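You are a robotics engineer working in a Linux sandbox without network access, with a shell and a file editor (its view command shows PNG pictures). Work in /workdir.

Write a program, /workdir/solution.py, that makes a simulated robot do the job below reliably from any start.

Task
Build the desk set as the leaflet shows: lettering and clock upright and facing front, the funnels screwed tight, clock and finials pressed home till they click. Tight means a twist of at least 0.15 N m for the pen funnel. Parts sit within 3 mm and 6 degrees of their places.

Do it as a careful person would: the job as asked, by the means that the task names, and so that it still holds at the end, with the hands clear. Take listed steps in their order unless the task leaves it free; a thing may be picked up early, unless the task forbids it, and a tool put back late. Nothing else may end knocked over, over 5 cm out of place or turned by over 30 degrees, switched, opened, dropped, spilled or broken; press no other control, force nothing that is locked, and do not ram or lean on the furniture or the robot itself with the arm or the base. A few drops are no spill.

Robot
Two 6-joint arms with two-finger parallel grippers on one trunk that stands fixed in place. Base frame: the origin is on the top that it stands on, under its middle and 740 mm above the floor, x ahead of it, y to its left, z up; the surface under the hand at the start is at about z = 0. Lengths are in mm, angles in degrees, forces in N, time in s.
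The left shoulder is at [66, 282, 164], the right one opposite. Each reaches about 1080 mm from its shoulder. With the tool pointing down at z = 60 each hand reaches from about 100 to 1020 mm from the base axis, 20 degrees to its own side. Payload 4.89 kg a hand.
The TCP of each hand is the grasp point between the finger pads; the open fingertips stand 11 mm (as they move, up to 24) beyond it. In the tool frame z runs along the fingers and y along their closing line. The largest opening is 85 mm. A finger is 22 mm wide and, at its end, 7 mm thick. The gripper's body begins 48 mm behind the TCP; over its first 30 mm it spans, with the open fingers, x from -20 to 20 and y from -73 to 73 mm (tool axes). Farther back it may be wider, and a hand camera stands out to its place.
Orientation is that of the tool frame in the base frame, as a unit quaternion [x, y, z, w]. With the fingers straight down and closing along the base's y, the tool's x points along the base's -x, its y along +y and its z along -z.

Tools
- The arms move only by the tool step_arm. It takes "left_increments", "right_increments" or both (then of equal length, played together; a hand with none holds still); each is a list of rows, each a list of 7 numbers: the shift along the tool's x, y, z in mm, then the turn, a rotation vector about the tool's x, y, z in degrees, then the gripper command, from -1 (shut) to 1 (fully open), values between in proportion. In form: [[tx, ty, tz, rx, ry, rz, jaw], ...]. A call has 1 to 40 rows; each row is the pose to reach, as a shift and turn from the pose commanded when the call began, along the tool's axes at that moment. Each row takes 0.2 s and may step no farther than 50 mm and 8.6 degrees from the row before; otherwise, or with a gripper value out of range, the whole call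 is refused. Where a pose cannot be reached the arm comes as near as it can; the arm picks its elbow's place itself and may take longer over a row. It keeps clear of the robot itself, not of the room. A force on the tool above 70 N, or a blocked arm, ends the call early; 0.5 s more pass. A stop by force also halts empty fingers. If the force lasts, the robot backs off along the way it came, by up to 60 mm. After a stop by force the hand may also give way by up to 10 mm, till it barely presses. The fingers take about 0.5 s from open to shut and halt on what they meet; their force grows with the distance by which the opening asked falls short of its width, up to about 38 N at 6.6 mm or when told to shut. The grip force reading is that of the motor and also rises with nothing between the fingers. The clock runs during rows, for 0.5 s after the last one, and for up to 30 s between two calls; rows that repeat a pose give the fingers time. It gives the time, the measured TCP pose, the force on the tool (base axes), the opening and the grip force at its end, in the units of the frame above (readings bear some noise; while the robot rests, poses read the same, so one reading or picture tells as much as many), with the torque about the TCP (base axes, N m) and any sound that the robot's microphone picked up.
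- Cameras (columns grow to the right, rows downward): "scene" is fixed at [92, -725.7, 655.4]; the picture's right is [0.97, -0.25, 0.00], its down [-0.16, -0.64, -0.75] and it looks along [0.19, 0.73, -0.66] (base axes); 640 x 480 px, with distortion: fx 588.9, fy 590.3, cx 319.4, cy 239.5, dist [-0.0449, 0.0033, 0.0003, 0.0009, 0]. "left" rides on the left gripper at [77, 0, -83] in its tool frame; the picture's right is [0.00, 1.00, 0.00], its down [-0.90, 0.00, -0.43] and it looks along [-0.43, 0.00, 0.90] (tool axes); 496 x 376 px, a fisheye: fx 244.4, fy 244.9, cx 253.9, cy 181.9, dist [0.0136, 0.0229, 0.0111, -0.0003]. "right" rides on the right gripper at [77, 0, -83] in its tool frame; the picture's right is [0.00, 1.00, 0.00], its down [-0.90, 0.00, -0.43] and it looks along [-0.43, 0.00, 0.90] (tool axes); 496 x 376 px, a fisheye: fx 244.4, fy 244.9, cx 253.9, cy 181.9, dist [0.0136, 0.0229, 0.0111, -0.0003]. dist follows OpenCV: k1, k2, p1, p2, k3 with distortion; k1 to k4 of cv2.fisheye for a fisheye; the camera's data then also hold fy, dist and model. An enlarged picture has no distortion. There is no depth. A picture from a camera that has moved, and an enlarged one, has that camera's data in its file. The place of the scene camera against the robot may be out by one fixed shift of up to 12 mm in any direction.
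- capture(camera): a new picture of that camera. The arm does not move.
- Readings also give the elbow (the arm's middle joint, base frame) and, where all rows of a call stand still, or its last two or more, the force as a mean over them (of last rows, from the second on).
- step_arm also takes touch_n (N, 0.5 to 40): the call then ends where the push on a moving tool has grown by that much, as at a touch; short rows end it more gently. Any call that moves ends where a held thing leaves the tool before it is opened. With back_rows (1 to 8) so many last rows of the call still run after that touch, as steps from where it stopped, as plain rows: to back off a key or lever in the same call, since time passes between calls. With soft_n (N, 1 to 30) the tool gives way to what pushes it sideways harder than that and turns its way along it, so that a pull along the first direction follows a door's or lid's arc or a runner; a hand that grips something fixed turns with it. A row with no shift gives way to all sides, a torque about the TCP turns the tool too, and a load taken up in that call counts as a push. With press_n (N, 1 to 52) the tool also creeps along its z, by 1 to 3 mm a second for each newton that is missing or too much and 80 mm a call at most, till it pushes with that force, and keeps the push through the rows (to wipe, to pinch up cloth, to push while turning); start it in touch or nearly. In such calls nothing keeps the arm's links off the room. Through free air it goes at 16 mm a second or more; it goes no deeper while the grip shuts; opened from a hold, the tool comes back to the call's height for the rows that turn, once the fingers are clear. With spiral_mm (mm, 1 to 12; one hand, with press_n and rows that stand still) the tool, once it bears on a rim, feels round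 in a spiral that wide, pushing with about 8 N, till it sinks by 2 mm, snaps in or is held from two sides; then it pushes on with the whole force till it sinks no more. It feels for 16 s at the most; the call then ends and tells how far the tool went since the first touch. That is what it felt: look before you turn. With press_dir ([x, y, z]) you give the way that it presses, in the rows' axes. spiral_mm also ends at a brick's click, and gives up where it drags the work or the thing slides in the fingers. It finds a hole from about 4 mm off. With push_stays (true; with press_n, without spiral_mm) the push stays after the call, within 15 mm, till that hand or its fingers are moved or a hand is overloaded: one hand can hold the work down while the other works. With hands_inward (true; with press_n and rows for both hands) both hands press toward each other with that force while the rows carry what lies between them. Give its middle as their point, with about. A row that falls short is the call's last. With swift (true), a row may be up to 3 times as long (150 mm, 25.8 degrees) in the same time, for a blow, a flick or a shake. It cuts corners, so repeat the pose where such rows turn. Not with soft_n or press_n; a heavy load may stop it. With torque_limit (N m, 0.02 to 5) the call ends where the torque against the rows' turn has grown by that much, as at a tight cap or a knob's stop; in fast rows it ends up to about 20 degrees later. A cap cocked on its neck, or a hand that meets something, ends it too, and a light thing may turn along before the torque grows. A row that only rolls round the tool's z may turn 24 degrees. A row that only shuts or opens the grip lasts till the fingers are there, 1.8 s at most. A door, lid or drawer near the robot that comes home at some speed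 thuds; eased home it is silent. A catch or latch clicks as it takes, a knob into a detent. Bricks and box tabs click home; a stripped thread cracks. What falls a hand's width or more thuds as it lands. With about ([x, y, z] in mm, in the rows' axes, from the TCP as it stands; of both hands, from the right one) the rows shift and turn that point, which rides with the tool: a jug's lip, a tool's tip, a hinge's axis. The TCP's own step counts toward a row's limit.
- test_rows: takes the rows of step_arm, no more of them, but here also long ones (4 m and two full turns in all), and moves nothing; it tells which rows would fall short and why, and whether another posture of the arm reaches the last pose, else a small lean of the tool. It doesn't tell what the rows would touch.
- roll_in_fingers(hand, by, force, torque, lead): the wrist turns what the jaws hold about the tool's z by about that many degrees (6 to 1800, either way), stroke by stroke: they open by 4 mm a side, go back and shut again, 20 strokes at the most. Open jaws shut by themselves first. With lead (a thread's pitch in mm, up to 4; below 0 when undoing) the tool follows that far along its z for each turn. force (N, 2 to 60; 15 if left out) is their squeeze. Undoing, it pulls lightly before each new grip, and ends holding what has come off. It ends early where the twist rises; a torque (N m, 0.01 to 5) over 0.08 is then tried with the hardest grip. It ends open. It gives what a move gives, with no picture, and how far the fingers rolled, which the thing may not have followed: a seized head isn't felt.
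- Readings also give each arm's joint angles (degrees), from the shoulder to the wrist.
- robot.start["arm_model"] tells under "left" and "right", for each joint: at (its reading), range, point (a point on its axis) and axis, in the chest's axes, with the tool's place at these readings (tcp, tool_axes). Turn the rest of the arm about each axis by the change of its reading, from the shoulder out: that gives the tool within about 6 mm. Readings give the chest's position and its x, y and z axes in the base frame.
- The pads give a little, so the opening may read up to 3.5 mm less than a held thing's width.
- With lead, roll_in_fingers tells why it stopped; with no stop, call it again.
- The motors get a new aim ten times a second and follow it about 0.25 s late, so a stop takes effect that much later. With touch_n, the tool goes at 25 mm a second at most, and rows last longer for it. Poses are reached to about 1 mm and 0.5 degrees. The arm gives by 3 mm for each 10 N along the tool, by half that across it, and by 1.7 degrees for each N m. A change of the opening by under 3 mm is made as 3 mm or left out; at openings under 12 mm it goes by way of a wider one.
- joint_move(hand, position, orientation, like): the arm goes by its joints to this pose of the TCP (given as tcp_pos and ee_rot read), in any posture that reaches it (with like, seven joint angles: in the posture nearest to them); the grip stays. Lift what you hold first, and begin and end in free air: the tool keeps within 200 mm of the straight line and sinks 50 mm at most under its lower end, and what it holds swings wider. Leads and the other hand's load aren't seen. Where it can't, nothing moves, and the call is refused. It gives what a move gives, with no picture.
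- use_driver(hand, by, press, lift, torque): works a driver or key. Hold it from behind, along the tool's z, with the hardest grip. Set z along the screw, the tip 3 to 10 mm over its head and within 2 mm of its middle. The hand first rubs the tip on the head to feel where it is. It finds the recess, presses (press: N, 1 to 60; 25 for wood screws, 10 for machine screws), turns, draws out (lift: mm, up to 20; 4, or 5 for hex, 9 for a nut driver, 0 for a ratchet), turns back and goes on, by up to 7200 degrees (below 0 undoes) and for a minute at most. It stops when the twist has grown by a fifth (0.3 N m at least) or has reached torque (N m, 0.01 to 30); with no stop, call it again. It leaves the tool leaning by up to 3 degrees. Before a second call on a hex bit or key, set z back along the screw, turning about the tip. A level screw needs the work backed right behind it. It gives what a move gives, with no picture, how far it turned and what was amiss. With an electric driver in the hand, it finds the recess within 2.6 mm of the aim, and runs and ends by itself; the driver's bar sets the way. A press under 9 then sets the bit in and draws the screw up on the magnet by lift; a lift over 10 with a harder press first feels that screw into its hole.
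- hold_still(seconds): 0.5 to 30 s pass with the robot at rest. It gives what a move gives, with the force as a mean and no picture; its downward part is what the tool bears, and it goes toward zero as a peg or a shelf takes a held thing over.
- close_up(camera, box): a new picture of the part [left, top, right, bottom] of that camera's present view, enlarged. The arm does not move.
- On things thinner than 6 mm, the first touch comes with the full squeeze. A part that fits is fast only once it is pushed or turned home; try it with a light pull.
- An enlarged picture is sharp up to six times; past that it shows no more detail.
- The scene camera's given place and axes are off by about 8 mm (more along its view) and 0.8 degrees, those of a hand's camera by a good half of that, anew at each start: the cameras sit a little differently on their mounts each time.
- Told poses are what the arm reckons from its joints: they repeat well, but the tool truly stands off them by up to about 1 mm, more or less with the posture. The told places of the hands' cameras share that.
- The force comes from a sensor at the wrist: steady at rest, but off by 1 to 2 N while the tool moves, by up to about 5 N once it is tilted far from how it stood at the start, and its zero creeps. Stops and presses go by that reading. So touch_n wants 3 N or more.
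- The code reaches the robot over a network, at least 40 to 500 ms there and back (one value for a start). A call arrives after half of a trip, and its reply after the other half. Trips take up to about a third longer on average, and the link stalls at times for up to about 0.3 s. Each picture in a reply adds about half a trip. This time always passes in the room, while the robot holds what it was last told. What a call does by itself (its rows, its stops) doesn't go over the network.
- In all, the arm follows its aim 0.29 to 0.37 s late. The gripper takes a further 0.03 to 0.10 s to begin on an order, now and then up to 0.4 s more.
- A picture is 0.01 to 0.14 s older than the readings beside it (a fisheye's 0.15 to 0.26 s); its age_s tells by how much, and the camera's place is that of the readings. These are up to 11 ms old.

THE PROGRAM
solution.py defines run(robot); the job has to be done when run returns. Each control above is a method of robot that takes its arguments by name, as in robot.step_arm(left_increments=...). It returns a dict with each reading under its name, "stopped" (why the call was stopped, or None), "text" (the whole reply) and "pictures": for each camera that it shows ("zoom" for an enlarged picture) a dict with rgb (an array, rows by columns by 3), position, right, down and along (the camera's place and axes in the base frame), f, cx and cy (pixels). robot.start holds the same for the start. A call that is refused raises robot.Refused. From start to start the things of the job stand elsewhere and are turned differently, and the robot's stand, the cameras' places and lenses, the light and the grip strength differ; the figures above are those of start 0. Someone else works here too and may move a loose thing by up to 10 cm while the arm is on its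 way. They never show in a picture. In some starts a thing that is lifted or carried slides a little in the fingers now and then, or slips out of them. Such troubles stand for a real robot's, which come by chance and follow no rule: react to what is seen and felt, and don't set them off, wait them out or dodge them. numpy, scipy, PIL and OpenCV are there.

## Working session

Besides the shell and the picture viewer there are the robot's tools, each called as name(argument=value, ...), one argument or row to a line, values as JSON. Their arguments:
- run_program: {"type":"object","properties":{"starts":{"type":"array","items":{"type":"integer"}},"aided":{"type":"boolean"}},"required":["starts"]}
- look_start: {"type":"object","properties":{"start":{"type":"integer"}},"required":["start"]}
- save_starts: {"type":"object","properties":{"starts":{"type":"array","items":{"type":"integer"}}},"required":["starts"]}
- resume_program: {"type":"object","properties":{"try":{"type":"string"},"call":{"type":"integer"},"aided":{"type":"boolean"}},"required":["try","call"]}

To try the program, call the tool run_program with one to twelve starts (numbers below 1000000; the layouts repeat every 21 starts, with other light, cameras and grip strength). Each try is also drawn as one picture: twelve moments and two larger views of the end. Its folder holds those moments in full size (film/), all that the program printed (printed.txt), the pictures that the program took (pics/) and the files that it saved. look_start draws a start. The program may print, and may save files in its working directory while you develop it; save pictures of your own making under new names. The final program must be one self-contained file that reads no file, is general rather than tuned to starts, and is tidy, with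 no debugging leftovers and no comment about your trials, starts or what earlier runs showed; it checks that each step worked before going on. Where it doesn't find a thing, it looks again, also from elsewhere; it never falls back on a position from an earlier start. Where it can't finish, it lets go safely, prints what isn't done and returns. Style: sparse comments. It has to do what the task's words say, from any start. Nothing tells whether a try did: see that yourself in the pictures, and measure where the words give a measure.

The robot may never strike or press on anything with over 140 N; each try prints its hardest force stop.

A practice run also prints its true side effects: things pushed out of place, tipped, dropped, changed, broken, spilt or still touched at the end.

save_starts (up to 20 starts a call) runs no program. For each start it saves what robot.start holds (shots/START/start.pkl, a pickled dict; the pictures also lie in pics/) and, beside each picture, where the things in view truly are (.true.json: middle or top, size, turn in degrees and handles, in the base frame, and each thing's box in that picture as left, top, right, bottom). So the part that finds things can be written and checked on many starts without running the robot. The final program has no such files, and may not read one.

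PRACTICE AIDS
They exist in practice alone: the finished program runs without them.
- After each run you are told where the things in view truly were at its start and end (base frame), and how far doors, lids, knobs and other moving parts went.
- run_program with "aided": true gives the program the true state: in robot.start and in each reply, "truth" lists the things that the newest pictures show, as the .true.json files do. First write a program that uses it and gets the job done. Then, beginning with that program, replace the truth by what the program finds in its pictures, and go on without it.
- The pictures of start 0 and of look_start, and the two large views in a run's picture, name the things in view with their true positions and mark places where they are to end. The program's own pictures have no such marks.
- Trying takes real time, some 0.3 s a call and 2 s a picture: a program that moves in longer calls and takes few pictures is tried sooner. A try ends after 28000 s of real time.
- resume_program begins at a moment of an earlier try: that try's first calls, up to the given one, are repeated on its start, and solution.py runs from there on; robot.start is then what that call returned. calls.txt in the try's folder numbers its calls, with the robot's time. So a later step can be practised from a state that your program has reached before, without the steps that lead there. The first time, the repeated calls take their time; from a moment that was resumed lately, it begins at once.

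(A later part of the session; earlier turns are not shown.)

run_program(
  starts=[4,7,9,12],
)

```text
start 4: the program ran to its end; ended at 1054 s after 514 calls; force stops 0; side effects: none; picture: runs/031_start4/film.png
truly, at the start (base frame, mm): marble base middle [243.0, -14.0, 20.0], turned -128.0 degrees; desk pen middle [371.0, 260.0, 81.0], turned -80.0 degrees; slotted pillar middle [223.0, 237.0, 51.0], turned -80.0 degrees; brass rosette middle [477.0, -343.0, 5.0], turned 139.0 degrees; desk pen middle [382.0, 207.0, 81.0], turned -80.0 degrees; slotted pillar middle [232.0, 181.0, 51.0], turned -170.0 degrees; engraved sign middle [301.0, 222.0, 41.0], turned -80.0 degrees; clock case middle [431.0, -72.0, 11.0], turned 176.0 degrees; pen funnel middle [377.0, -190.0, 42.0], turned -88.0 degrees; ball finial middle [237.0, -195.0, 25.0], turned -88.0 degrees; pen funnel middle [361.0, -234.0, 23.0], turned 49.0 degrees; ball finial middle [239.0, -251.0, 25.0], turned -88.0 degrees; clock insert middle [447.0, 35.0, 9.0], turned -77.0 degrees; pen barrel middle [399.0, -469.0, 49.0], turned -90.0 degrees; desk set leaflet middle [596.0, -33.0, 133.0], turned -90.0 degrees; pen barrel middle [359.0, -469.0, 49.0], turned -90.0 degrees
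truly, at the end (base frame, mm): marble base middle [242.0, -14.0, 20.0], turned -128.0 degrees; brass rosette middle [201.0, -94.0, 27.0], turned 35.0 degrees; desk pen middle [203.0, -93.0, 122.0], turned -129.0 degrees; slotted pillar middle [187.0, -29.0, 39.0], turned 52.0 degrees; brass rosette middle [311.0, 43.0, 27.0], turned -166.0 degrees; desk pen middle [311.0, 44.0, 122.0], turned -112.0 degrees; slotted pillar middle [244.0, 43.0, 39.0], turned -129.0 degrees; engraved sign middle [216.0, 7.0, 43.0], turned -129.0 degrees; clock case middle [262.0, -31.0, 56.0], turned -128.0 degrees; pen funnel middle [311.0, 44.0, 61.0], turned -89.0 degrees; ball finial middle [244.0, 43.0, 75.0], turned -80.0 degrees; pen funnel middle [201.0, -94.0, 61.0], turned -48.0 degrees; ball finial middle [187.0, -29.0, 75.0], turned -83.0 degrees; clock insert middle [253.0, -24.0, 72.0], turned -128.0 degrees; pen barrel middle [279.0, -469.0, 49.0], turned -90.0 degrees; pen barrel middle [239.0, -469.0, 49.0], turned -90.0 degrees
1   host [-0.28  0.5  -0.28  0.68  1.34 -0.03] share 0.84
1003   above [ 0.67  0.08 -0.68  0.25  0.11 -0.26]
1004   above [-0.18  0.12 -0.37 -0.26  0.05  0.25]
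1009   slid None False short 0.18 [-0.21  0.02 -0.17 -0.03  0.34  0.25] F [ 0.3 -1.1  7.7] 
1013   verify pen [ 1.2  -0.29 -1.38 -0.32 -1.83 -0.03] share 0.70 cover 0.43
1023   base [ 2.43  1.88  0.17 -0.   -0.    0.54] share 0.89
1023   verify clock case [ 0.21 -0.1  -0.37  1.38  0.86  0.03] share 0.87 cover 0.75
1023   verify clock [ 0.2  -0.51  0.31 -1.21 -0.53  0.08] share 0.38 cover 0.37
1025   base [ 0.32 -2.51  0.64  0.    0.   -0.49] share 0.48
1025   verify clock [-0.42  2.77 -0.65 -1.46 -0.11  0.92] share 0.75 cover 0.14
1030   base [-0.12 -0.33  0.14 -0.   -0.    0.03] share 0.95
1030   verify clock [-0.35  0.95 -1.56 -1.83 -0.41  0.16] share 0.34 cover 0.42
1039   base [ 0.08  0.49  0.24 -0.    0.02 -0.06] share 0.83
1039   verify clock [ 0.08  1.75 -1.33 -1.68  0.33 -0.02] share 0.34 cover 0.38
1039   verify pillar [ 0.  0. -0.  0.  0.  0.] share 0.00 cover None
1042   base [ 0.28  0.43 -0.02 -0.    0.01 -0.05] share 0.96
1042   verify pillar [ 0.27 -0.05  0.05 -0.23 -0.5   0.49] share 0.55 cover 0.32
1042   verify pillar [-0.34  0.44 -0.07 -0.48 -0.37 -0.19] share 0.08 cover None
1044   base [-0.14  0.01 -0.06 -0.   -0.    0.03] share 0.93
1044   verify pillar [-0.65  0.13  0.06  0.36  0.62  1.12] share 0.61 cover 0.33
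1046   base [ 0.02  0.15  0.05 -0.02  0.   -0.03] share 0.96
1046   verify sign [ 0.13  0.55 -1.38  0.41  0.1  -0.04] share 0.76 cover 0.45
1046   verify finial [-0.43 -0.89 -1.6   0.93  1.    0.2 ] share 0.92 cover 0.74
1046   verify finial [-0.84  1.09 -0.96 -1.35 -0.71 -0.23] share 0.83 cover 0.64
1046   verify rosette [-0.13 -0.14  0.1   0.    0.01 -0.04] share 0.25 cover None
1048   base [-0.26 -1.02  0.42 -0.    0.    0.01] share 0.77
1048   verify rosette [ 0.26  0.11  0.65  0.98 -0.07 -0.05] share 0.92 cover 0.89
1048   verify rosette [0.69 0.61 3.16 0.1  0.2  0.01] share 0.83 cover None
1050   base [ 0.18 -0.36  0.08 -0.01  0.    0.12] share 1.00
1050   verify rosette [ 0.25  0.04  0.29  0.99 -0.05  0.1 ] share 0.89 cover 0.88
1050   verify funnel [ 0.01  0.33  0.46 -0.53 -0.57 -0.06] share 0.62 cover 0.17
1050   verify funnel [ 0.33  0.02  0.52 -0.57  0.87 -0.3 ] share 0.68 cover 0.16
1050   verify pen [ 0.16 -0.13 -0.66 -0.24 -0.24 -0.07] share 0.82 cover 0.63
1050   verify pen [-0.25 -0.18 -1.47 -0.64 -1.18  0.13] share 0.89 cover 0.35
The desk set is built.

start 7: the program ran to its end; ended at 1996 s after 923 calls; force stops 0; side effects: none; picture: runs/031_start7/film.png
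truly, at the start (base frame, mm): marble base middle [227.0, -90.0, 20.0], turned -90.0 degrees; brass rosette middle [115.0, -100.0, 5.0], turned 110.0 degrees; desk pen middle [255.0, 218.0, 81.0], turned -68.0 degrees; slotted pillar middle [115.0, 164.0, 51.0], turned -68.0 degrees; brass rosette middle [153.0, -367.0, 5.0], turned -88.0 degrees; desk pen middle [277.0, 168.0, 81.0], turned -68.0 degrees; slotted pillar middle [136.0, 112.0, 51.0], turned -158.0 degrees; engraved sign middle [195.0, 166.0, 41.0], turned -68.0 degrees; clock case middle [385.0, -118.0, 11.0], turned 26.0 degrees; pen funnel middle [370.0, -282.0, 42.0], turned -87.0 degrees; ball finial middle [231.0, -291.0, 25.0], turned -87.0 degrees; pen funnel middle [374.0, -338.0, 42.0], turned -87.0 degrees; ball finial middle [226.0, -363.0, 19.0], turned -172.0 degrees; clock insert middle [370.0, 26.0, 9.0], turned 120.0 degrees; pen barrel middle [349.0, -519.0, 49.0], turned -90.0 degrees; pen refill middle [350.0, -572.0, 55.0], turned -90.0 degrees
truly, at the end (base frame, mm): marble base middle [227.0, -90.0, 20.0], turned -90.0 degrees; brass rosette middle [115.0, -100.0, 5.0], turned 110.0 degrees; desk pen middle [255.0, 218.0, 81.0], turned -68.0 degrees; slotted pillar middle [193.0, -137.0, 39.0], turned 90.0 degrees; brass rosette middle [153.0, -367.0, 5.0], turned -88.0 degrees; desk pen middle [277.0, 168.0, 81.0], turned -68.0 degrees; slotted pillar middle [193.0, -45.0, 39.0], turned -90.0 degrees; engraved sign middle [193.0, -90.0, 43.0], turned -90.0 degrees; clock case middle [369.0, 71.0, 11.0], turned -106.0 degrees; pen funnel middle [371.0, -282.0, 42.0], turned -87.0 degrees; ball finial middle [231.0, -291.0, 25.0], turned -86.0 degrees; pen funnel middle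 [374.0, -338.0, 42.0], turned -87.0 degrees; ball finial middle [168.0, -257.0, 7.0], turned 74.0 degrees; clock insert middle [385.0, 67.0, 23.0], turned -104.0 degrees; pen barrel middle [269.0, -519.0, 49.0], turned -90.0 degrees; pen barrel middle [309.0, -519.0, 49.0], turned -90.0 degrees
, 4), ('finial', 167, -256, 5), ('rosette', 114, -99, 4), ('finial', 231, -290, 23), ('funnel', 370, -281, 42), ('funnel', 373, -338, 41)] missing ['clock case']
1751 ckpt 836 clock case
1790   base [ 0.32  1.54 -0.31 -0.01 -0.    0.25] share 0.97
1790   verify clock case [-0.01  0.06  0.04 -0.36  0.17  0.05] share 0.00 cover 0.0
1796   base [ 0.   -0.15  0.15  0.   -0.    0.06] share 0.99
1796   verify clock case [ 0.04 -0.22 -0.23  2.26  0.16 -0.19] share 0.00 cover 0.0
1806   base [-0.21 -0.29 -0.1   0.   -0.   -0.19] share 0.96
1806   verify clock case [-0.05 -0.04  0.48  0.66 -0.48  0.17] share 0.00 cover 0.0
Trying again: no clock case is to be seen.
1846   base [ 0.06  1.38 -0.14 -0.   -0.    0.29] share 0.84
1846   verify pillar [ 0.09  0.16 -0.46 -0.03 -0.3  -0.09] share 0.91 cover 0.67
1846   verify pillar [-0.38  0.13 -0.48  0.33  0.06 -0.33] share 0.88 cover 0.63
1849   base [ 0.05  1.03 -0.51 -0.01  0.   -0.17] share 0.88
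1849   verify sign [-0.12  0.5  -1.44  0.13 -0.58 -0.27] share 0.70 cover 0.47
1849 found [('base', 228, -89, 19), ('clock', 240, -89, 73), ('rack', 195, 166, 18), ('pen', 254, 218, 81), ('pen', 277, 169, 81), ('board', 301, -313, 6), ("neighbour's work", 264, -524, 18), ("neighbour's work", 272, 652, 18), ('leaflet', 484, -191, 42), ('finial', 167, -256, 5), ('rosette', 114, -99, 5), ('rosette', 151, -366, 5), ('finial', 230, -291, 23), ('funnel', 370, -281, 42), ('funnel', 373, -337, 41)] missing ['clock case']
1920 found [('base', 226, -89, 20), ('clock', 240, -89, 73), ('rack', 195, 166, 18), ('pen', 255, 219, 81), ('pen', 277, 170, 81), ('board', 301, -313, 6), ("neighbour's work", 268, -524, 18), ("neighbour's work", 276, 652, 18), ('leaflet', 484, -191, 42), ('rosette', 151, -367, 4), ('finial', 230, -290, 23), ('rosette', 114, -99, 4), ('finial', 167, -256, 5), ('funnel', 370, -281, 42), ('funnel', 373, -338, 42)] missing ['clock case']
1920 ckpt 908 clock case
1959   base [ 0.34  1.48 -0.48 -0.   -0.    0.24] share 0.95
1959   verify clock case [-0.03  0.05  0.08 -0.32 -0.23  0.08] share 0.00 cover 0.0
1965   base [ 0.19  0.11  0.19  0.   -0.01  0.06] share 0.99
1965   verify clock case [ 0.05 -0.25 -0.18  2.32  0.15 -0.25] share 0.00 cover 0.0
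1975   base [-0.25 -0.41  0.01  0.    0.   -0.16] share 0.96
1975   verify clock case [-0.1  -0.08  0.59  0.44 -0.71 -0.27] share 0.00 cover 0.0
Trying again: no clock case is to be seen.
Not done: clock case, clock, finial, finial, rosette, rosette, funnel, funnel, pen, pen.

start 9: the program ran to its end; ended at 1284 s after 738 calls; force stops 0; side effects: none; picture: runs/031_start9/film.png
truly, at the start (base frame, mm): marble base middle [293.0, 10.0, 20.0], turned -86.0 degrees; brass rosette middle [406.0, -114.0, 5.0], turned -29.0 degrees; desk pen middle [340.0, 287.0, 81.0], turned -76.0 degrees; slotted pillar middle [194.0, 252.0, 51.0], turned -76.0 degrees; brass rosette middle [128.0, -51.0, 5.0], turned 174.0 degrees; desk pen middle [355.0, 235.0, 81.0], turned -76.0 degrees; slotted pillar middle [208.0, 198.0, 51.0], turned -166.0 degrees; engraved sign middle [274.0, 243.0, 41.0], turned -76.0 degrees; clock case middle [154.0, 40.0, 11.0], turned 15.0 degrees; pen funnel middle [346.0, -196.0, 42.0], turned -103.0 degrees; ball finial middle [210.0, -164.0, 25.0], turned -103.0 degrees; pen funnel middle [318.0, -260.0, 23.0], turned -59.0 degrees; ball finial middle [197.0, -219.0, 25.0], turned -103.0 degrees; clock insert middle [420.0, -29.0, 9.0], turned 105.0 degrees; desk set leaflet middle [595.0, 43.0, 133.0], turned -83.0 degrees; pen barrel middle [399.0, -419.0, 49.0], turned -90.0 degrees
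truly, at the end (base frame, mm): marble base middle [293.0, 10.0, 20.0], turned -86.0 degrees; brass rosette middle [413.0, -196.0, 5.0], turned -28.0 degrees; desk pen middle [340.0, 287.0, 81.0], turned -76.0 degrees; slotted pillar middle [194.0, 252.0, 51.0], turned -76.0 degrees; brass rosette middle [128.0, -51.0, 5.0], turned 174.0 degrees; desk pen middle [355.0, 235.0, 81.0], turned -76.0 degrees; slotted pillar middle [208.0, 198.0, 51.0], turned -166.0 degrees; engraved sign middle [274.0, 243.0, 41.0], turned -76.0 degrees; clock case middle [147.0, 85.0, 11.0], turned -101.0 degrees; pen funnel middle [346.0, -196.0, 42.0], turned -103.0 degrees; ball finial middle [210.0, -164.0, 25.0], turned -103.0 degrees; pen funnel middle [318.0, -260.0, 23.0], turned -59.0 degrees; ball finial middle [197.0, -219.0, 25.0], turned -103.0 degrees; clock insert middle [162.0, 82.0, 23.0], turned -108.0 degrees; pen barrel middle [279.0, -419.0, 49.0], turned -90.0 degrees; pen barrel middle [239.0, -419.0, 49.0], turned -90.0 degrees
1, 72), ('rack', 274, 244, 18), ('sign', 274, 244, 41), ('pillar', 194, 253, 51), ('pillar', 208, 199, 51), ('pen', 340, 287, 81), ('pen', 355, 236, 81), ('board', 270, -207, 6), ("neighbour's work", 316, -440, 18), ('leaflet', 537, -90, 42), ('finial', 196, -220, 23), ('finial', 209, -164, 24), ('rosette', 128, -51, 4), ('rosette', 414, -196, 3), ('funnel', 345, -196, 41), ('funnel', 317, -259, 22)] missing ['clock case']
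1097 ckpt 654 clock case
1131   base [-0.72 -0.22 -0.76 -0.    0.    0.05] share 0.98
1131   verify clock case [-0.03  0.07  0.21 -0.42 -0.09  0.06] share 0.00 cover 0.0
1135   base [ 0.4   0.01 -0.13  0.    0.01  0.12] share 0.95
1135   verify clock case [ 0.04 -0.21  0.06  1.93  0.01 -0.81] share 0.00 cover 0.0
1144   base [-0.28 -0.14 -0.09 -0.   -0.01 -0.19] share 0.85
1144   verify clock case [-0.14 -0.04  0.96 -0.17 -0.83 -0.57] share 0.00 cover 0.0
Trying again: no clock case is to be seen.
1165 found [('base', 293, 11, 19), ('clock', 307, 11, 72), ('rack', 273, 243, 18), ('sign', 273, 243, 41), ('pillar', 194, 253, 51), ('pillar', 208, 199, 51), ('pen', 340, 287, 81), ('pen', 355, 236, 81), ('board', 271, -207, 6), ("neighbour's work", 316, -428, 18), ('leaflet', 537, -89, 42), ('rosette', 128, -50, 4), ('finial', 197, -220, 23), ('rosette', 414, -195, 4), ('finial', 208, -164, 24), ('funnel', 345, -195, 42), ('funnel', 317, -259, 24)] missing ['clock case']
1210 found [('base', 293, 11, 20), ('clock', 307, 11, 72), ('rack', 273, 244, 18), ('sign', 273, 244, 41), ('pillar', 193, 253, 51), ('pillar', 207, 199, 51), ('pen', 340, 287, 81), ('pen', 355, 235, 81), ('board', 271, -207, 6), ("neighbour's work", 316, -444, 18), ('leaflet', 537, -90, 42), ('rosette', 128, -50, 4), ('finial', 208, -164, 24), ('finial', 196, -219, 23), ('rosette', 413, -196, 4), ('funnel', 345, -195, 42), ('funnel', 317, -259, 23)] missing ['clock case']
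1210 ckpt 722 clock case
1246   base [-0.05  0.07 -0.72 -0.   -0.    0.06] share 0.96
1246   verify clock case [ 0.01  0.04  0.04 -0.18  0.2   0.13] share 0.00 cover 0.0
1251   base [ 0.06 -0.   -0.13  0.    0.01  0.11] share 0.95
1251   verify clock case [ 0.02 -0.17  0.31  2.15 -0.14 -0.52] share 0.00 cover 0.0
1261   base [-0.54 -0.27 -0.03  0.   -0.   -0.18] share 0.86
1261   verify clock case [-0.07 -0.04  0.64  0.16 -0.44  0.07] share 0.00 cover 0.0
Trying again: no clock case is to be seen.
Not done: clock case, clock, pillar, pillar, sign, finial, finial, rosette, rosette, funnel, funnel, pen, pen.

start 12: the program ran to its end; ended at 785 s after 521 calls; force stops 0; side effects: none; picture: runs/031_start12/film.png
truly, at the start (base frame, mm): marble base middle [290.0, -62.0, 20.0], turned 95.0 degrees; brass rosette middle [132.0, -289.0, 5.0], turned 156.0 degrees; desk pen middle [251.0, 184.0, 81.0], turned -107.0 degrees; slotted pillar middle [108.0, 231.0, 51.0], turned -107.0 degrees; brass rosette middle [257.0, -237.0, 17.0], turned 10.0 degrees; desk pen middle [237.0, 132.0, 81.0], turned -107.0 degrees; slotted pillar middle [92.0, 177.0, 51.0], turned 163.0 degrees; engraved sign middle [172.0, 182.0, 41.0], turned -107.0 degrees; clock case middle [87.0, -158.0, 11.0], turned -85.0 degrees; pen funnel middle [335.0, -236.0, 23.0], turned -51.0 degrees; ball finial middle [194.0, -257.0, 25.0], turned -90.0 degrees; pen funnel middle [334.0, -313.0, 42.0], turned -90.0 degrees; ball finial middle [185.0, -296.0, 19.0], turned -23.0 degrees; clock insert middle [370.0, -395.0, 9.0], turned 66.0 degrees; desk set leaflet middle [531.0, 44.0, 133.0], turned -82.0 degrees; desk set rack middle [172.0, 182.0, 18.0], turned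 -107.0 degrees
truly, at the end (base frame, mm): marble base middle [290.0, -62.0, 20.0], turned 95.0 degrees; brass rosette middle [132.0, -289.0, 5.0], turned 156.0 degrees; desk pen middle [251.0, 184.0, 81.0], turned -107.0 degrees; slotted pillar middle [320.0, -13.0, 39.0], turned -85.0 degrees; brass rosette middle [257.0, -237.0, 17.0], turned 10.0 degrees; desk pen middle [237.0, 132.0, 81.0], turned -107.0 degrees; slotted pillar middle [328.0, -105.0, 39.0], turned 95.0 degrees; engraved sign middle [129.0, -103.0, 17.0], turned 96.0 degrees; clock case middle [264.0, -64.0, 56.0], turned 94.0 degrees; pen funnel middle [335.0, -236.0, 23.0], turned -51.0 degrees; ball finial middle [194.0, -257.0, 25.0], turned -90.0 degrees; pen funnel middle [334.0, -313.0, 42.0], turned -90.0 degrees; ball finial middle [185.0, -296.0, 19.0], turned -23.0 degrees; clock insert middle [276.0, -63.0, 72.0], turned 94.0 degrees; pen barrel middle [269.0, -519.0, 49.0], turned -90.0 degrees; pen barrel middle [309.0, -519.0, 49.0], turned -90.0 degrees
re 0.83
 742   corner -1 -0.55 [-41.97  -1.04   3.24]
 744   base [-0.04 -0.2  -0.12  0.    0.01 -0.  ] share 0.78
 744   host [-0.01 -0.02  0.03  0.03  0.18 -0.19] share 0.75
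 744   host [-0.09  0.03 -0.15 -0.17 -0.42  1.2 ] share 0.85
 744   corner -1 -0.55 [-41.87  -0.45   1.52]
 746   dip stopped in row 5 ( [-41.95  -0.16   0.49] [ 0.3 -0.2 -0.5] [ 0.05  0.03 -0.02]
 748   swung [0.   0.05 0.02]
 748   base [ 0.13  0.12 -0.03  0.    0.01 -0.03] share 0.76
 748   host [-0.01 -0.02  0.03  0.03  0.18 -0.18] share 0.75
 748   host [-0.09  0.04 -0.15 -0.12 -0.43  1.07] share 0.85
 748   corner -1 0 [-41.86  -0.77   1.5 ]
 750   base [-0.22 -0.08  0.09  0.    0.01  0.  ] share 0.93
 750   host [-0.01 -0.02  0.03  0.03  0.18 -0.17] share 0.75
 750   host [-0.07  0.11 -0.16 -0.09 -0.47  1.06] share 0.81
 750   corner -1 0 [-41.15   0.85   2.29]
 752   base [-0.14  0.16 -0.    0.    0.01  0.01] share 0.87
 752   host [-0.01 -0.02  0.03  0.03  0.18 -0.17] share 0.75
 752   host [-0.08  0.08 -0.14 -0.12 -0.39  1.16] share 0.85
 752   corner -1 0 [-41.97  -0.66   1.39]
 754   dip stopped in row 9 ( [-42.57  -0.21   0.48] [ 0.1 -0.2  0.2] [ 0.05  0.   -0.01]
 756   swung [-0.    0.04  0.  ]
 756   base [ 0.31 -0.15 -0.    0.    0.01 -0.  ] share 0.75
 756   host [-0.01 -0.02  0.03  0.03  0.18 -0.17] share 0.75
 756   host [-0.05  0.17 -0.12 -0.09 -0.32  0.62] share 0.84
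 756   corner -1 1.1 [-40.7    0.85   0.72]
 758   base [-0.19 -0.02  0.08  0.    0.01  0.  ] share 0.91
 758   host [-0.02  0.03  0.03  0.11  0.2  -0.1 ] share 0.78
 758   host [-0.09  0.05 -0.14 -0.19 -0.38  1.09] share 0.84
 758   corner -1 1.1 [-42.03   1.27   1.91]
 760   dip stopped in row 10  [-42.06   1.31   0.22] [-0.2 -0.2  2.4] [-0.05 -0.01 -0.01]
 762   swung [ 0.01 -0.05 -0.02]
 762   base [ 0.11 -0.19  0.03  0.    0.01  0.01] share 0.78
 762   host [-0.02  0.03  0.03  0.11  0.2  -0.1 ] share 0.78
 762   host [-0.08  0.14 -0.13 -0.04 -0.37  0.97] share 0.84
 762   corner -1 -1.1 [-40.95  -0.49   0.42]
 764   base [-0.06  0.28 -0.06  0.    0.01  0.01] share 0.89
 764   host [-0.01 -0.02  0.03  0.03  0.18 -0.17] share 0.75
 764   host [-0.09  0.08 -0.16 -0.15 -0.43  1.05] share 0.81
 764   corner -1 -1.1 [-41.99  -1.3    3.07]
 768   dip None [-41.66  -1.47  -3.46] [-0.6 -0.5 -0.3] [ 0.08 -0.11  0.  ]
 769   down [  2.21   1.   -31.25   0.23  -0.67  -0.4 ] [ 0.  -0.2 -0.5]
Trying again: the sign does not go down.
Not done: sign, finial, finial, rosette, rosette, funnel, funnel, pen, pen.
```

```bash
cd /workdir && cat dev/brief.sh; for s in 7 9; do echo == $s; grep -n -E "Trying|balk|reply|ckpt" runs/031_start$s/printed.txt | cut -c1-170 | head -42; done
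```

```text
#!/bin/bash
grep -E "Trying|Not done|is built|Traceback|Error| cost |roll |not taken|missing \['|could not|heard|dip " /workdir/runs/$1/printed.txt -h | cut -c1-${2:-150} | uniq
== 7
4: 113 ckpt 60 clock case
12: 153 ckpt 72 held clock case
15: 168 ckpt 79 clock case
23: 191 ckpt 91 held clock case
31: 212 ckpt 103 clock
38: 244 ckpt 116 held clock
51: 286     reply heard snap
52: 286     reply heard snap
56: 295 ckpt 141 pillar
64: 329 ckpt 155 held pillar
73: 350 ckpt 167 pillar
81: 368 ckpt 178 held pillar
90: 395 ckpt 192 sign
98: 421 ckpt 204 held sign
120: 456 ckpt 223 finial
127: 487 ckpt 235 held finial
128:Trying again: the finial slipped.
144: 601 ckpt 307 clock
151:Trying again: no clock is to be seen.
166: 760 ckpt 385 clock case
177: 842 ckpt 404 held clock case
180: 856 ckpt 411 clock case
188: 883 ckpt 423 held clock case
191: 902 ckpt 430 clock case
199: 926 ckpt 442 held clock case
208: 951 ckpt 455 clock
211: 954 ckpt 457 clock
220: 996 ckpt 474 held clock
223:Trying again: the seat of the clock is not where it was.
238:1115 ckpt 548 clock case
245:Trying again: no clock case is to be seen.
253:1265 ckpt 620 clock case
260:Trying again: no clock case is to be seen.
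268:1415 ckpt 692 clock case
275:Trying again: no clock case is to be seen.
283:1583 ckpt 764 clock case
290:Trying again: no clock case is to be seen.
298:1751 ckpt 836 clock case
305:Trying again: no clock case is to be seen.
313:1920 ckpt 908 clock case
320:Trying again: no clock case is to be seen.
== 9
4:  89 ckpt 58 clock case
12: 126 ckpt 70 held clock case
15: 144 ckpt 78 clock case
23: 172 ckpt 91 held clock case
32: 189 ckpt 103 clock
39: 215 ckpt 114 held clock
42: 226 ckpt 120 clock
49: 263 ckpt 134 held clock
62: 294     reply heard snap
63: 294     reply heard snap
73:Trying again: the clock is not in its place.
78: 388 ckpt 227 clock
81: 422 ckpt 230 clock
88: 454 ckpt 242 held clock
91:Trying again: the seat of the clock is not where it was.
102: 542 ckpt 314 clock case
109:Trying again: no clock case is to be seen.
112: 650 ckpt 382 clock case
119:Trying again: no clock case is to be seen.
122: 761 ckpt 450 clock case
129:Trying again: no clock case is to be seen.
132: 871 ckpt 518 clock case
139:Trying again: no clock case is to be seen.
142: 982 ckpt 586 clock case
149:Trying again: no clock case is to be seen.
152:1097 ckpt 654 clock case
159:Trying again: no clock case is to be seen.
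162:1210 ckpt 722 clock case
169:Trying again: no clock case is to be seen.
```

```bash
cd /workdir && sed -n 49,92p runs/031_start9/printed.txt | cut -c1-150; echo; sed -n 120,222p runs/031_start7/printed.txt | grep -v -E "base \[|host|marks|above" | cut -c1-150
```

```text
 263 ckpt 134 held clock
 269   base [-0.63  1.02 -0.31 -0.01 -0.    0.33] share 0.55
 269   host [ 0.22  0.01 -0.23  0.51 -0.03 -0.14] share 0.80
 271   load [ 0.71  0.44  1.07 -0.4   0.28 -0.21] share 0.74 44.8
 271   base [-0.46  0.3  -0.01 -0.01 -0.    0.04] share 0.59
 271   host [ 0.29  0.06  0.12  0.34 -0.09 -0.19] share 0.82
 279   above [-0.22  0.11  0.2  -0.21 -0.03 -0.14]
 280   above [ 0.19 -0.7  -0.15  0.05  0.11  0.25]
 283   entered short 1.79 4.443305326848108
 287   squeeze short 1.20 2.6829651606865803 0.7501602917790774 
 289   squeeze short 0.99 6.294518188146651 4.03807444056098 
 291   squeeze short 0.18 12.220003197441049 9.27088739232496 
 292   squeeze short 0.09 15.668204020105502 12.555736010193794 
 294     reply heard snap
 294     reply heard snap
 294   squeeze short -0.72 16.81158535888598 14.455324607790638 snap
 297   eased short -0.30 3.4633602876520957 2.704171592711511
 301   verify clock [-0.38  0.2   0.23 -0.19  0.46 -6.97] share 0.96 cover 0.21
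 308   base [ 0.25 -0.42 -0.15 -0.01  0.   -0.06] share 0.87
 308   verify clock [-0.38  0.29 -0.12 -0.45  0.07 -5.87] share 0.72 cover 0.39
 312   base [ 0.09  0.15 -0.29 -0.    0.01  0.08] share 0.98
 312   verify clock [-0.25 -0.48 -0.57 -0.33  0.17  0.2 ] share 0.28 cover 0.62
 321   base [-0.28 -0.61  0.04 -0.   -0.   -0.18] share 0.87
 321   verify clock [-0.06  0.41 -0.38 -0.52 -0.15 -0.14] share 0.26 cover 0.51
Trying again: the clock is not in its place.
 346   base [-0.42 -0.06 -0.26 -0.01 -0.    0.11] share 0.61
 346   verify clock case [-0.07  0.07 -1.12 -0.15 -0.29 -0.1 ] share 0.80 cover 0.79
 346 found [('base', 294, 11, 19), ('rack', 273, 243, 18), ('sign', 273, 243, 41), ('pillar', 194, 253, 51), ('pillar', 208, 199, 51), ('pen', 340, 28
 388 found [('base', 294, 10, 20), ('rack', 274, 244, 18), ('sign', 274, 244, 41), ('pillar', 194, 253, 51), ('pillar', 208, 199, 51), ('pen', 340, 28
 388 ckpt 227 clock
 422   base [-0.68 -0.4  -0.56 -0.01  0.    0.12] share 0.88
 422   verify clock [ 0.01  0.73  0.01 -0.21  0.02 -0.02] share 0.66 cover 0.43
 422 ckpt 230 clock
 437   examined clock right [0.63] [-0.33 -1.15 -0.31]
 437   at [307.02  11.29  70.69] axis [-1.   -0.06  0.01] yaw -86.5 share 0.68 False
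 437 clock right cost 6 tilt 50 to place
 446   pre-grasp [-0.27  1.08  0.22  0.13 -0.03  0.08] share 0.79
 450   feel None left -0.20 off [-0.08  0.56  0.2   0.2  -0.15  0.11] F [-0.1  0.3  0.4] snap
 451   width 44.8 31.6 F [0.1 0.5 0.4]
 454 ckpt 242 held clock
 455   base [ 0.95  0.01 -0.1  -0.01  0.   -0.31] share 0.98
 455   host [-0.01 -0.16 -0.07  1.06 -0.02 -0.14] share 0.10
Trying again: the seat of the clock is not where it was.
 484   base [-0.26  0.31 -0.36 -0.01 -0.    0.14] share 1.00

 456 ckpt 223 finial
 474   examined finial left [0.99, 1.0, 1.0, 1.0] [ 1.64 -0.38 -0.03]
 474   at [ 225.78 -362.08   19.87] axis [-0.28  0.96 -0.05] yaw 106.4 share 0.99 True
 474 finial left cost 58 tilt 55 to [ 364. -160.    0.]
 478   pre-grasp [-0.22  0.02  0.01  0.01  0.01 -0.  ] share 0.99
 482   feel None left 0.76 off [-0.54 -0.17 -0.76 -0.24  0.11 -0.2 ] F [1.3 3.6 1.2] snap
 484   width 14.8 31.9 F [1.  3.6 1.1]
 487 ckpt 235 held finial
Trying again: the finial slipped.
 523   verify clock case [-0.16  0.94  0.03 -4.58 -0.17 -0.7 ] share 0.62 cover 0.27
 523   verify clock [ 0.05  4.51 -1.17 -3.39  0.78  2.16] share 0.77 cover 0.0
 525   verify clock [ 0.05  4.02 -0.94 -3.19  0.69  2.19] share 0.79 cover 0.02
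 531   verify clock [-0.29  2.81 -2.07 -3.66  0.57  1.58] share 0.59 cover 0.18
 541   verify clock [ 0.21  2.51 -1.98 -3.31  1.42  0.28] share 0.44 cover 0.18
 541   verify pillar [ 0.05 -0.14 -0.89 -0.04  0.16  0.23] share 0.87 cover 0.68
 541   verify pillar [-0.63  0.35 -0.51  0.29 -0.27  0.31] share 0.96 cover 0.55
 546   verify sign [-0.38  0.64 -0.99  0.42  0.07  0.05] share 0.75 cover 0.42
 546 found [('base', 228, -89, 20), ('rack', 195, 166, 18), ('pen', 254, 217, 81), ('pen', 277, 169, 81), ('board', 301, -313, 6), ("neighbour's work"
 601 found [('base', 226, -89, 20), ('rack', 195, 166, 18), ('pen', 255, 219, 81), ('pen', 277, 170, 81), ('board', 301, -313, 6), ("neighbour's work"
 601 ckpt 307 clock
 631   verify clock [ 0.07  4.13 -0.81 -3.14  0.66  0.07] share 0.79 cover 0.0
 636   verify clock [-0.28  2.84 -2.03 -3.57  0.34 -0.05] share 0.61 cover 0.18
 647   verify clock [ 0.22  2.56 -2.06 -3.74  0.91  0.09] share 0.61 cover 0.16
Trying again: no clock is to be seen.
 681   verify clock case [ 0.22 -0.78 -1.88 -2.32 -0.5  -0.54] share 0.26 cover 0.09
 684   verify clock case [-0.09 -0.35 -1.72 -2.43 -0.44 -1.08] share 0.34 cover 0.1
 688   verify clock case [ 0.06 -0.06  0.71 -0.83  0.64  1.65] share 0.31 cover -0.01
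 698   verify clock case [-0.13 -0.28  0.99 -0.88 -1.09 -1.53] share 0.32 cover -0.02
 698   verify pillar [-0.26 -0.21 -0.56  0.21 -0.15  0.37] share 0.88 cover 0.61
 698   verify pillar [-0.29  0.28 -0.66  0.05  0.14  0.03] share 0.96 cover 0.65
 703   verify sign [-0.35  0.29 -0.52  0.25 -0.07 -0.12] share 0.71 cover 0.42
 703 found [('base', 228, -89, 20), ('rack', 195, 166, 18), ('pen', 254, 217, 81), ('pen', 277, 169, 81), ('board', 301, -313, 6), ("neighbour's work"
 760 found [('base', 226, -89, 20), ('rack', 195, 166, 18), ('pen', 255, 219, 81), ('pen', 277, 170, 81), ('board', 301, -313, 6), ("neighbour's work"
 760 ckpt 385 clock case
 796   examined clock case right [0.83] [-2.64  1.   -5.39]
 826   at [260.3  -88.44  57.06] axis [-0.09  0.   -1.  ] yaw 90.2 share 0.72 False
 826 clock case right cost 107 tilt 145 to [ 379.05 -123.35   11.  ]
 831   pre-grasp [ 0.   -0.12  0.24 -0.03  0.07 -0.  ] share 0.75
 837   feel None left 0.25 off [ 0.05 -0.01 -0.25 -0.13  0.06 -0.08] F [-1.6  1.6  1. ] 
 839   width 56.0 31.2 F [-2.   1.5  1.4]
 842 ckpt 404 held clock case
 848   load [ 0.24  0.21 -0.05  0.02  3.68  0.3 ] share 0.91 56.0
 853   feel None left 0.45 off [ 0.41  0.37 -0.2   0.31  0.42  0.08] F [-1.8 -1.8  1.9] 
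 856 ckpt 411 clock case
 863   examined clock case right [0.89] [-1.21  0.62 -0.02]
 863   at [362.93 -81.06  11.42] axis [ 0.34 -0.94 -0.  ] yaw -159.8 share 0.82 True
 863 clock case right cost 56 tilt 55 to [364. -82.   0.]
 874   pre-grasp [-0.29 -0.04 -0.   -0.07 -0.01  0.01] share 0.83
 879   feel None left 0.19 off [-0.27  0.48 -0.2   0.2   0.1  -0.04] F [-0.4 -0.7 -0.7] 
 881   width 56.0 31.8 F [-0.2 -1.  -0.7]
 883 ckpt 423 held clock case
 894   load [ 0.17  0.11 -0.27  0.11 -0.58  0.25] share 0.61 56.0
 898   feel None left 1.18 off [ 1.   -0.22 -0.61  0.31 -0.15 -0.36] F [-1.6 -1.5 -0.5] 
 902 ckpt 430 clock case
 914   examined clock case right [0.97] [-1.    1.33  0.15]
 914   at [362.67 -80.72  44.08] axis [-0. -0.  1.] yaw 20.2 share 0.89 True
 914 clock case right cost 4 tilt 0 to place
 916   pre-grasp [ 0.03 -0.06 -0.04 -0.01 -0.02  0.03] share 0.88
 922   feel None left -0.16 off [-0.05 -0.51  0.16 -0.36 -0.08  0.2 ] F [0.5 0.7 0.2] 
 924   width 56.0 31.6 F [0.3 0.7 0.5]
 926 ckpt 442 held clock case
 937   load [ 0.28  0.21  0.88  0.13  0.18 -0.13] share 0.68 56.0
 944   slid None False short 4.68 [-0.57 -0.57 -4.68  0.13 -0.2  -0.23] F [3.  1.  0.9] 
 947   slid None False short -1.82 [-1.54 -0.39  1.83  0.02  0.26 -0.23] F [ 0.5 -1.1  9.3] 
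 951   verify clock case [ 0.23 -0.29 -1.04 -0.19  0.1   0.15] share 0.71 cover 0.54
 951 ckpt 455 clock
 954   verify clock [ 0.05  0.86  0.26 -0.3  -0.07  0.15] share 0.69 cover 0.5
 954 ckpt 457 clock
 967   examined clock left [0.74] [ 1.32 -0.07 -0.98]
 967   at [241.36 -89.88  71.34] axis [-1.   -0.01  0.  ] yaw -89.4 share 0.78 False
 981   examined clock right [0.61] [-1.27  0.36  1.34]
 981   at [240.13 -89.53  72.78] axis [-1.   -0.01  0.  ] yaw -89.7 share 0.64 False
 981 clock right cost 13 tilt 57 to place
 987   pre-grasp [-0.28  0.01  0.12 -0.   -0.02  0.02] share 0.78
 992   feel None left 0.29 off [ 0.28  0.47 -0.29 -0.09  0.39  0.2 ] F [-1.4  1.3  1.1] 
 994   width 44.7 31.7 F [-1.5  1.   1.2]
 996 ckpt 474 held clock
```

```bash
cd /workdir && sed -n 32,48p runs/031_start9/printed.txt | cut -c1-150; ./py dev/show.py 031_start9 | tr '\n' ' ' | cut -c1-1500; echo; sed -n 38,56p runs/031_start7/printed.txt | cut -c1-150
```

```text
 189 ckpt 103 clock
 200   examined clock right [0.99] [-1.13 -0.8   0.15]
 200   at [419.13 -29.13   8.61] axis [-0.  0.  1.] yaw 105.2 share 0.99 True
 200 clock right cost 62 tilt 0 to [416. -30.   0.]
 207   pre-grasp [-0.11  0.25 -0.01  0.02  0.07 -0.01] share 0.99
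 211   feel None left -0.12 off [-0.28  0.05  0.12  0.34 -0.06 -0.  ] F [-0.4 -0.1  0.5] 
 212   width 44.8 31.5 F [-0.5  0.   0.7]
 215 ckpt 114 held clock
 219   load [ 0.52  0.16 -0.21 -0.09  0.37  0.02] share 0.73 44.8
 223   feel stopped in row 5 (right hand): the force on the tool changed by as much as was asked; the commanded pose now lies on the row's line, as fa
 226 ckpt 120 clock
 247   examined clock left [1.0] [-0.45  1.06 -0.35]
 247   at [415.53 -29.32   8.19] axis [-0. -0.  1.] yaw -179.8 share 1.00 True
 247 clock left cost 11 tilt 50 to place
 256   pre-grasp [-0.25  0.28 -0.13  0.05  0.04 -0.04] share 1.00
 259   feel None left -0.45 off [ 0.13  0.72  0.43 -0.19 -0.06 -0.24] F [ 0.7  0.7 -0.9] 
 261   width 44.8 31.7 F [ 0.6  0.2 -1.2]
['000 survey', '001 survey', '002 survey', '003 survey', '004 survey', '005 survey', '006 survey', '007 survey', '008 survey', '009 survey', '010 survey', '011 survey', '012 survey', '013 survey', '014 survey', '015 survey', '016 survey', '017 survey', '018 clock case', '019 clock case', '020 clock case pre', '021 clock case lay', '022 clock case', '023 clock case', '024 clock case pre', '025 clock case seat', '026 clock case near', '027 clock case done', '028 clock', '029 clock', '030 clock pre', '031 clock lay', '032 clock', '033 clock', '034 clock pre', '035 clock seat', '036 clock near', '037 clock done', '038 clock done', '039 clock done', '040 clock done', '041 survey', '042 survey', '043 survey', '044 survey', '045 survey', '046 survey', '047 survey', '048 survey', '049 survey', '050 survey', '051 survey', '052 survey', '053 survey', '054 survey', '055 survey', '056 survey', '057 survey', '058 survey', '059 clock case done', '060 survey', '061 survey', '062 survey', '063 survey', '064 survey', '065 survey', '066 survey',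 '067 survey', '068 survey', '069 survey', '070 survey', '071 survey', '072 survey', '073 survey', '074 survey', '075 survey', '076 survey', '077 survey', '078 survey', '079 survey', '080 survey', '081 survey', '082 survey', '083 survey', '084 clock done', '085 clock', '086 clock', '087 clock pre', '088 clock seat', '089 survey', '090 survey', '091 survey', '092 survey', '093 survey', '094 survey', '095 survey', '096 survey', '097 survey', '098 survey',

 244 ckpt 116 held clock
 256   base [-0.5   0.35 -0.12 -0.01  0.   -0.11] share 0.66
 256   host [-0.17 -0.01 -0.24  0.16  0.06  0.16] share 0.68
 259   load [ 0.44  0.23  0.61  0.98 -1.62 -0.72] share 0.85 44.4
 259   base [-0.4  -0.04 -0.42 -0.01  0.04 -0.15] share 0.72
 259   host [ 0.32 -0.07  0.11  0.27  0.17  0.09] share 0.81
 270   above [-0.51  0.15 -0.57  0.12 -0.11  0.16]
 271   above [ 0.4   0.16  0.22  0.12 -0.11  0.16]
 274   entered short 0.56 0.4025223486651903
 278   squeeze short 0.76 3.000931692406623 6.189556231583754 
 280   squeeze short 0.26 6.901227819281046 9.590801475145458 
 282   squeeze short -0.24 13.40056437489979 15.286986588442486 
 284   squeeze short -0.74 16.498971229458274 18.28728719584622 
 286     reply heard snap
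 286     reply heard snap
 286   squeeze short -1.44 19.798639258349347 19.789172983306027 snap
 290   eased short -0.44 1.007252499167306 4.592719621983637
 295   verify clock [ 0.12  0.32  0.4  -0.07  0.03  2.55] share 1.00 cover 0.75
 295 ckpt 141 pillar
```

```bash
cd /workdir && cat dev/show.py | head -40; ./py dev/show.py 031_start9 32-37
```

```text
from load import *
KINDS={k.name:k for k in vars(S).values() if isinstance(k,Kind)}
def things_of(v):
    out=[]
    for n,T,sunk,held in v.extra['things']:
        t=Thing(KINDS[n],T,sunk); t.isheld=held; t.oriented=True; out.append(t)
    return out
def pic(v,lines=True):
    im=np.ascontiguousarray(np.uint8(np.clip(v.balanced*170,0,255)))
    if lines:
        ts=[t for t in things_of(v) if t.kind not in (RACK,BOARD,NEXT_DOOR,LEAFLET) and v.shows(t.middle,-100)]
        for t in ts:
            for piece,P,at,n,_ in outline(v,v.camera,t.T,t,(np.zeros(im.shape[:2],np.uint8),)*2):
                for a in at[::2]: cv2.circle(im,np.int32(a*8).tolist(),5,(0,255,255),-1,cv2.LINE_AA,3)
    return im
if __name__=='__main__':
    V,H=load(sys.argv[1] if sys.argv[1].endswith('pkl') else glob.glob(f'/workdir/runs/{sys.argv[1]}*')[0]+'/x.pkl')
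    if len(sys.argv)<3: print(list(V)); sys.exit()
    ks=list(V); sel=[]
    for a in sys.argv[2].split(','):
        if '-' in a: x,y=a.split('-'); sel+=ks[int(x):int(y)+1]
        else: sel.append(ks[int(a)])
    lines=not(len(sys.argv)>3 and sys.argv[3]=='raw')
    mont([pic(V[k],lines) for k in sel],'/tmp/o.png',cols=min(len(sel),3 if len(sel)<10 else 4),names=sel)
```

View /tmp/o.png

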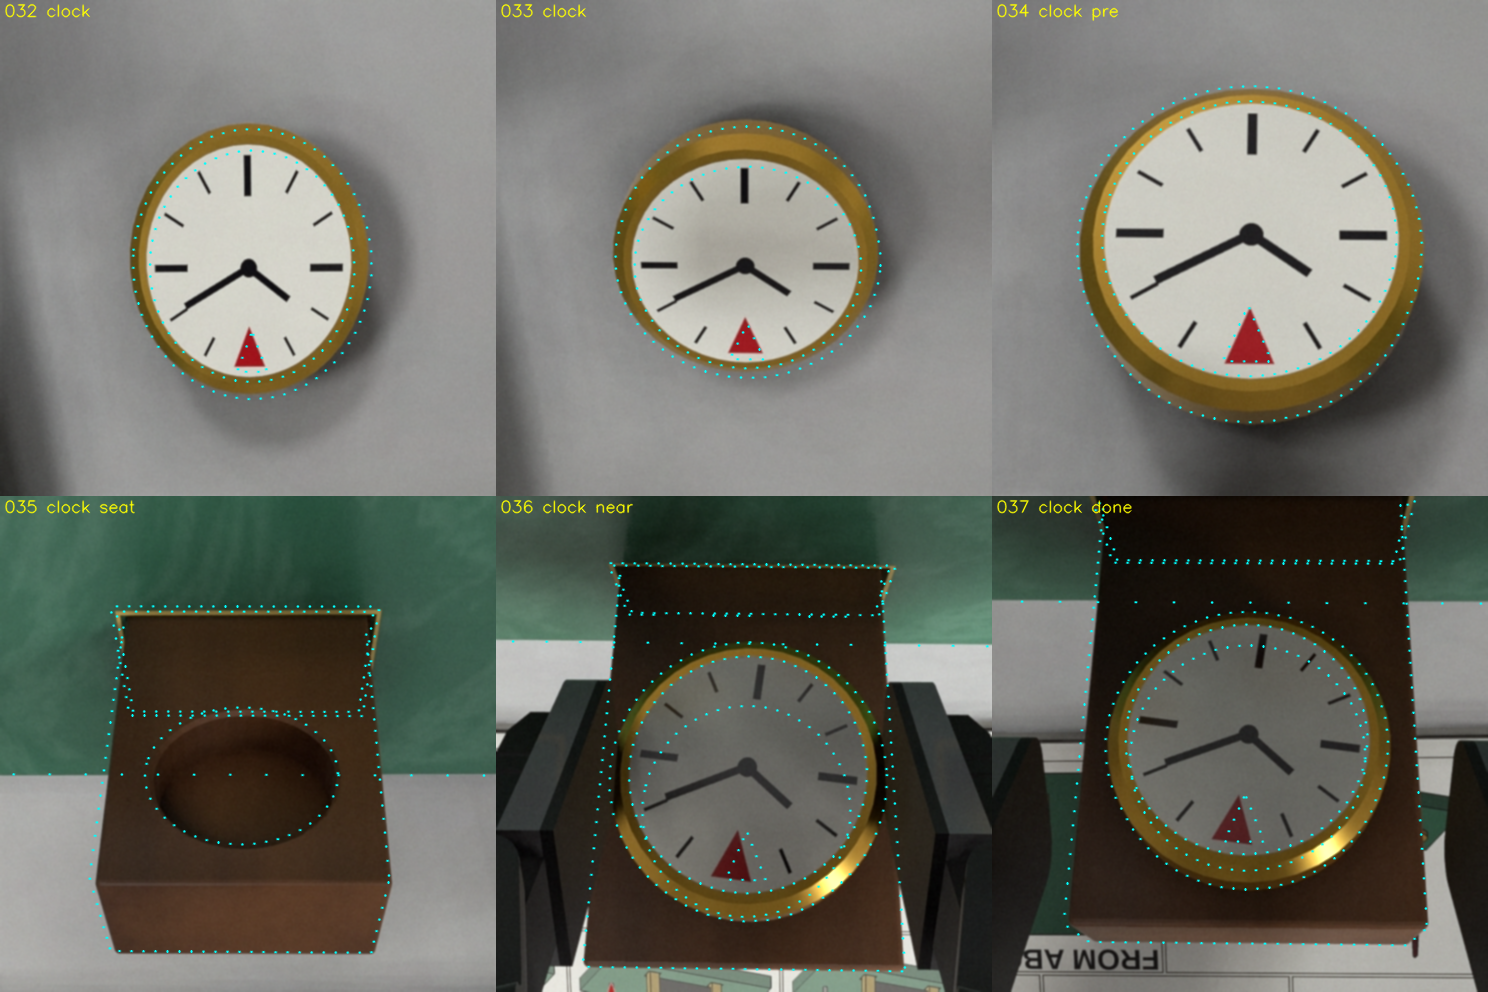

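```bash
cd /workdir && ./py dev/show.py 031_start7 | tr -d "'" | tr ',' '\n' | grep -v survey | head -42 | tr '\n' ' '; sed -n 56,120p runs/031_start7/printed.txt | grep -E "verify|slid|dip|down|feel|reply" | cut -c1-150; sed -n 128,134p runs/031_start7/printed.txt | cut -c1-150; sed -n 228,244p runs/031_start7/calls.txt | cut -c1-200; ls runs/031_start7/film
```

```text
 018 clock case  019 clock case  020 clock case pre  021 clock case lay  022 clock case  023 clock case  024 clock case pre  025 clock case seat  026 clock case near  027 clock case done  028 clock  029 clock  030 clock pre  031 clock seat  032 clock near  033 clock done  034 pillar  035 pillar  036 pillar pre  037 pillar seat  038 pillar near  039 pillar done  040 pillar  041 pillar  042 pillar pre  043 pillar seat  044 pillar near  045 pillar done  046 sign  047 sign  048 sign pre  049 sign seat  050 sign near  051 sign corner  052 sign corner  053 sign done  054 finial  055 finial  056 finial pre  075 clock case done  076 clock done  077 clock done  325   feel None left -0.38 off [-0.29 -0.18  0.38  0.24 -0.17 -0.09] F [-0.1 -0.1  0.9] snap
 343   slid None False short 2.30 [ 0.72 -0.46 -2.31  0.1   0.84  0.05] F [0.4 0.4 0.3] 
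 346   slid None False short -0.10 [ 0.94 -0.16  0.09  0.34  0.59  0.04] F [0.7 0.4 8.3] 
 350   verify pillar [ 0.27 -0.1  -1.03  0.17  0.12 -0.23] share 0.68 cover 0.52
 364   feel None left -0.17 off [-0.36  0.    0.16  0.06 -0.08  0.08] F [ 0.  -0.2  0.9] 
 389   slid None False short 2.79 [-0.87  0.47 -2.82 -0.47 -0.2  -0.24] F [-0.1  0.1  0.1] 
 391   slid None False short -1.71 [-1.09  0.88  1.68 -0.39 -0.12 -0.24] F [-1.6 -1.6  9.9] 
 395   verify pillar [ 0.32 -0.17 -0.86 -0.17 -0.66  0.63] share 0.75 cover 0.59
 416   feel None left -0.04 off [ 0.01  0.34  0.04  0.17 -0.36 -0.04] F [-0.2  0.2  1. ] 
 434   dip None [-40.73   0.16  -4.15] [-0.5  0.   1.1] [ 0.04 -0.1   0.  ]
 442   dip None [41.55  0.05 -3.12] [ 0.1 -0.1  0.7] [ 0.01 -0.02 -0.01]
 447   down [ 0.19  0.59 -0.49 -0.05  0.16  0.06] [ 1.3 -0.7  1.2]
 456   verify sign [-0.54  0.27 -0.79  0.47 -0.02 -0.61] share 0.70 cover 0.42
Trying again: the finial slipped.
 523   base [ 0.04  0.66  0.16 -0.    0.   -0.08] share 0.81
 523   verify clock case [-0.16  0.94  0.03 -4.58 -0.17 -0.7 ] share 0.62 cover 0.27
 523   verify clock [ 0.05  4.51 -1.17 -3.39  0.78  2.16] share 0.77 cover 0.0
 525   base [-0.1  -0.09  0.22 -0.01  0.    0.03] share 0.89
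 525   verify clock [ 0.05  4.02 -0.94 -3.19  0.69  2.19] share 0.79 cover 0.02
 531   base [-0.27 -0.26 -0.06 -0.    0.01  0.01] share 0.88
228 474.0 s close_up
229 477.9 s step_arm
230 478.2 s close_up
231 478.8 s test_rows
232 480.5 s step_arm
233 482.5 s step_arm
234 484.3 s step_arm
235 486.9 s step_arm
236 488.6 s step_arm
237 490.2 s step_arm
238 495.2 s step_arm
239 495.5 s close_up
240 496.0 s close_up
241 496.5 s close_up
242 499.3 s step_arm
243 499.6 s close_up
244 500.1 s close_up
00_0s.png
01_53s.png
02_108s.png
03_168s.png
04_267s.png
05_424s.png
06_666s.png
07_883s.png
08_1094s.png
09_1298s.png
10_1634s.png
11_1996s.png
```

```bash
cd /workdir && ./py dev/show.py 031_start7 33,39,44,45,49,53,75,76,77
```

```text
(no output)
```

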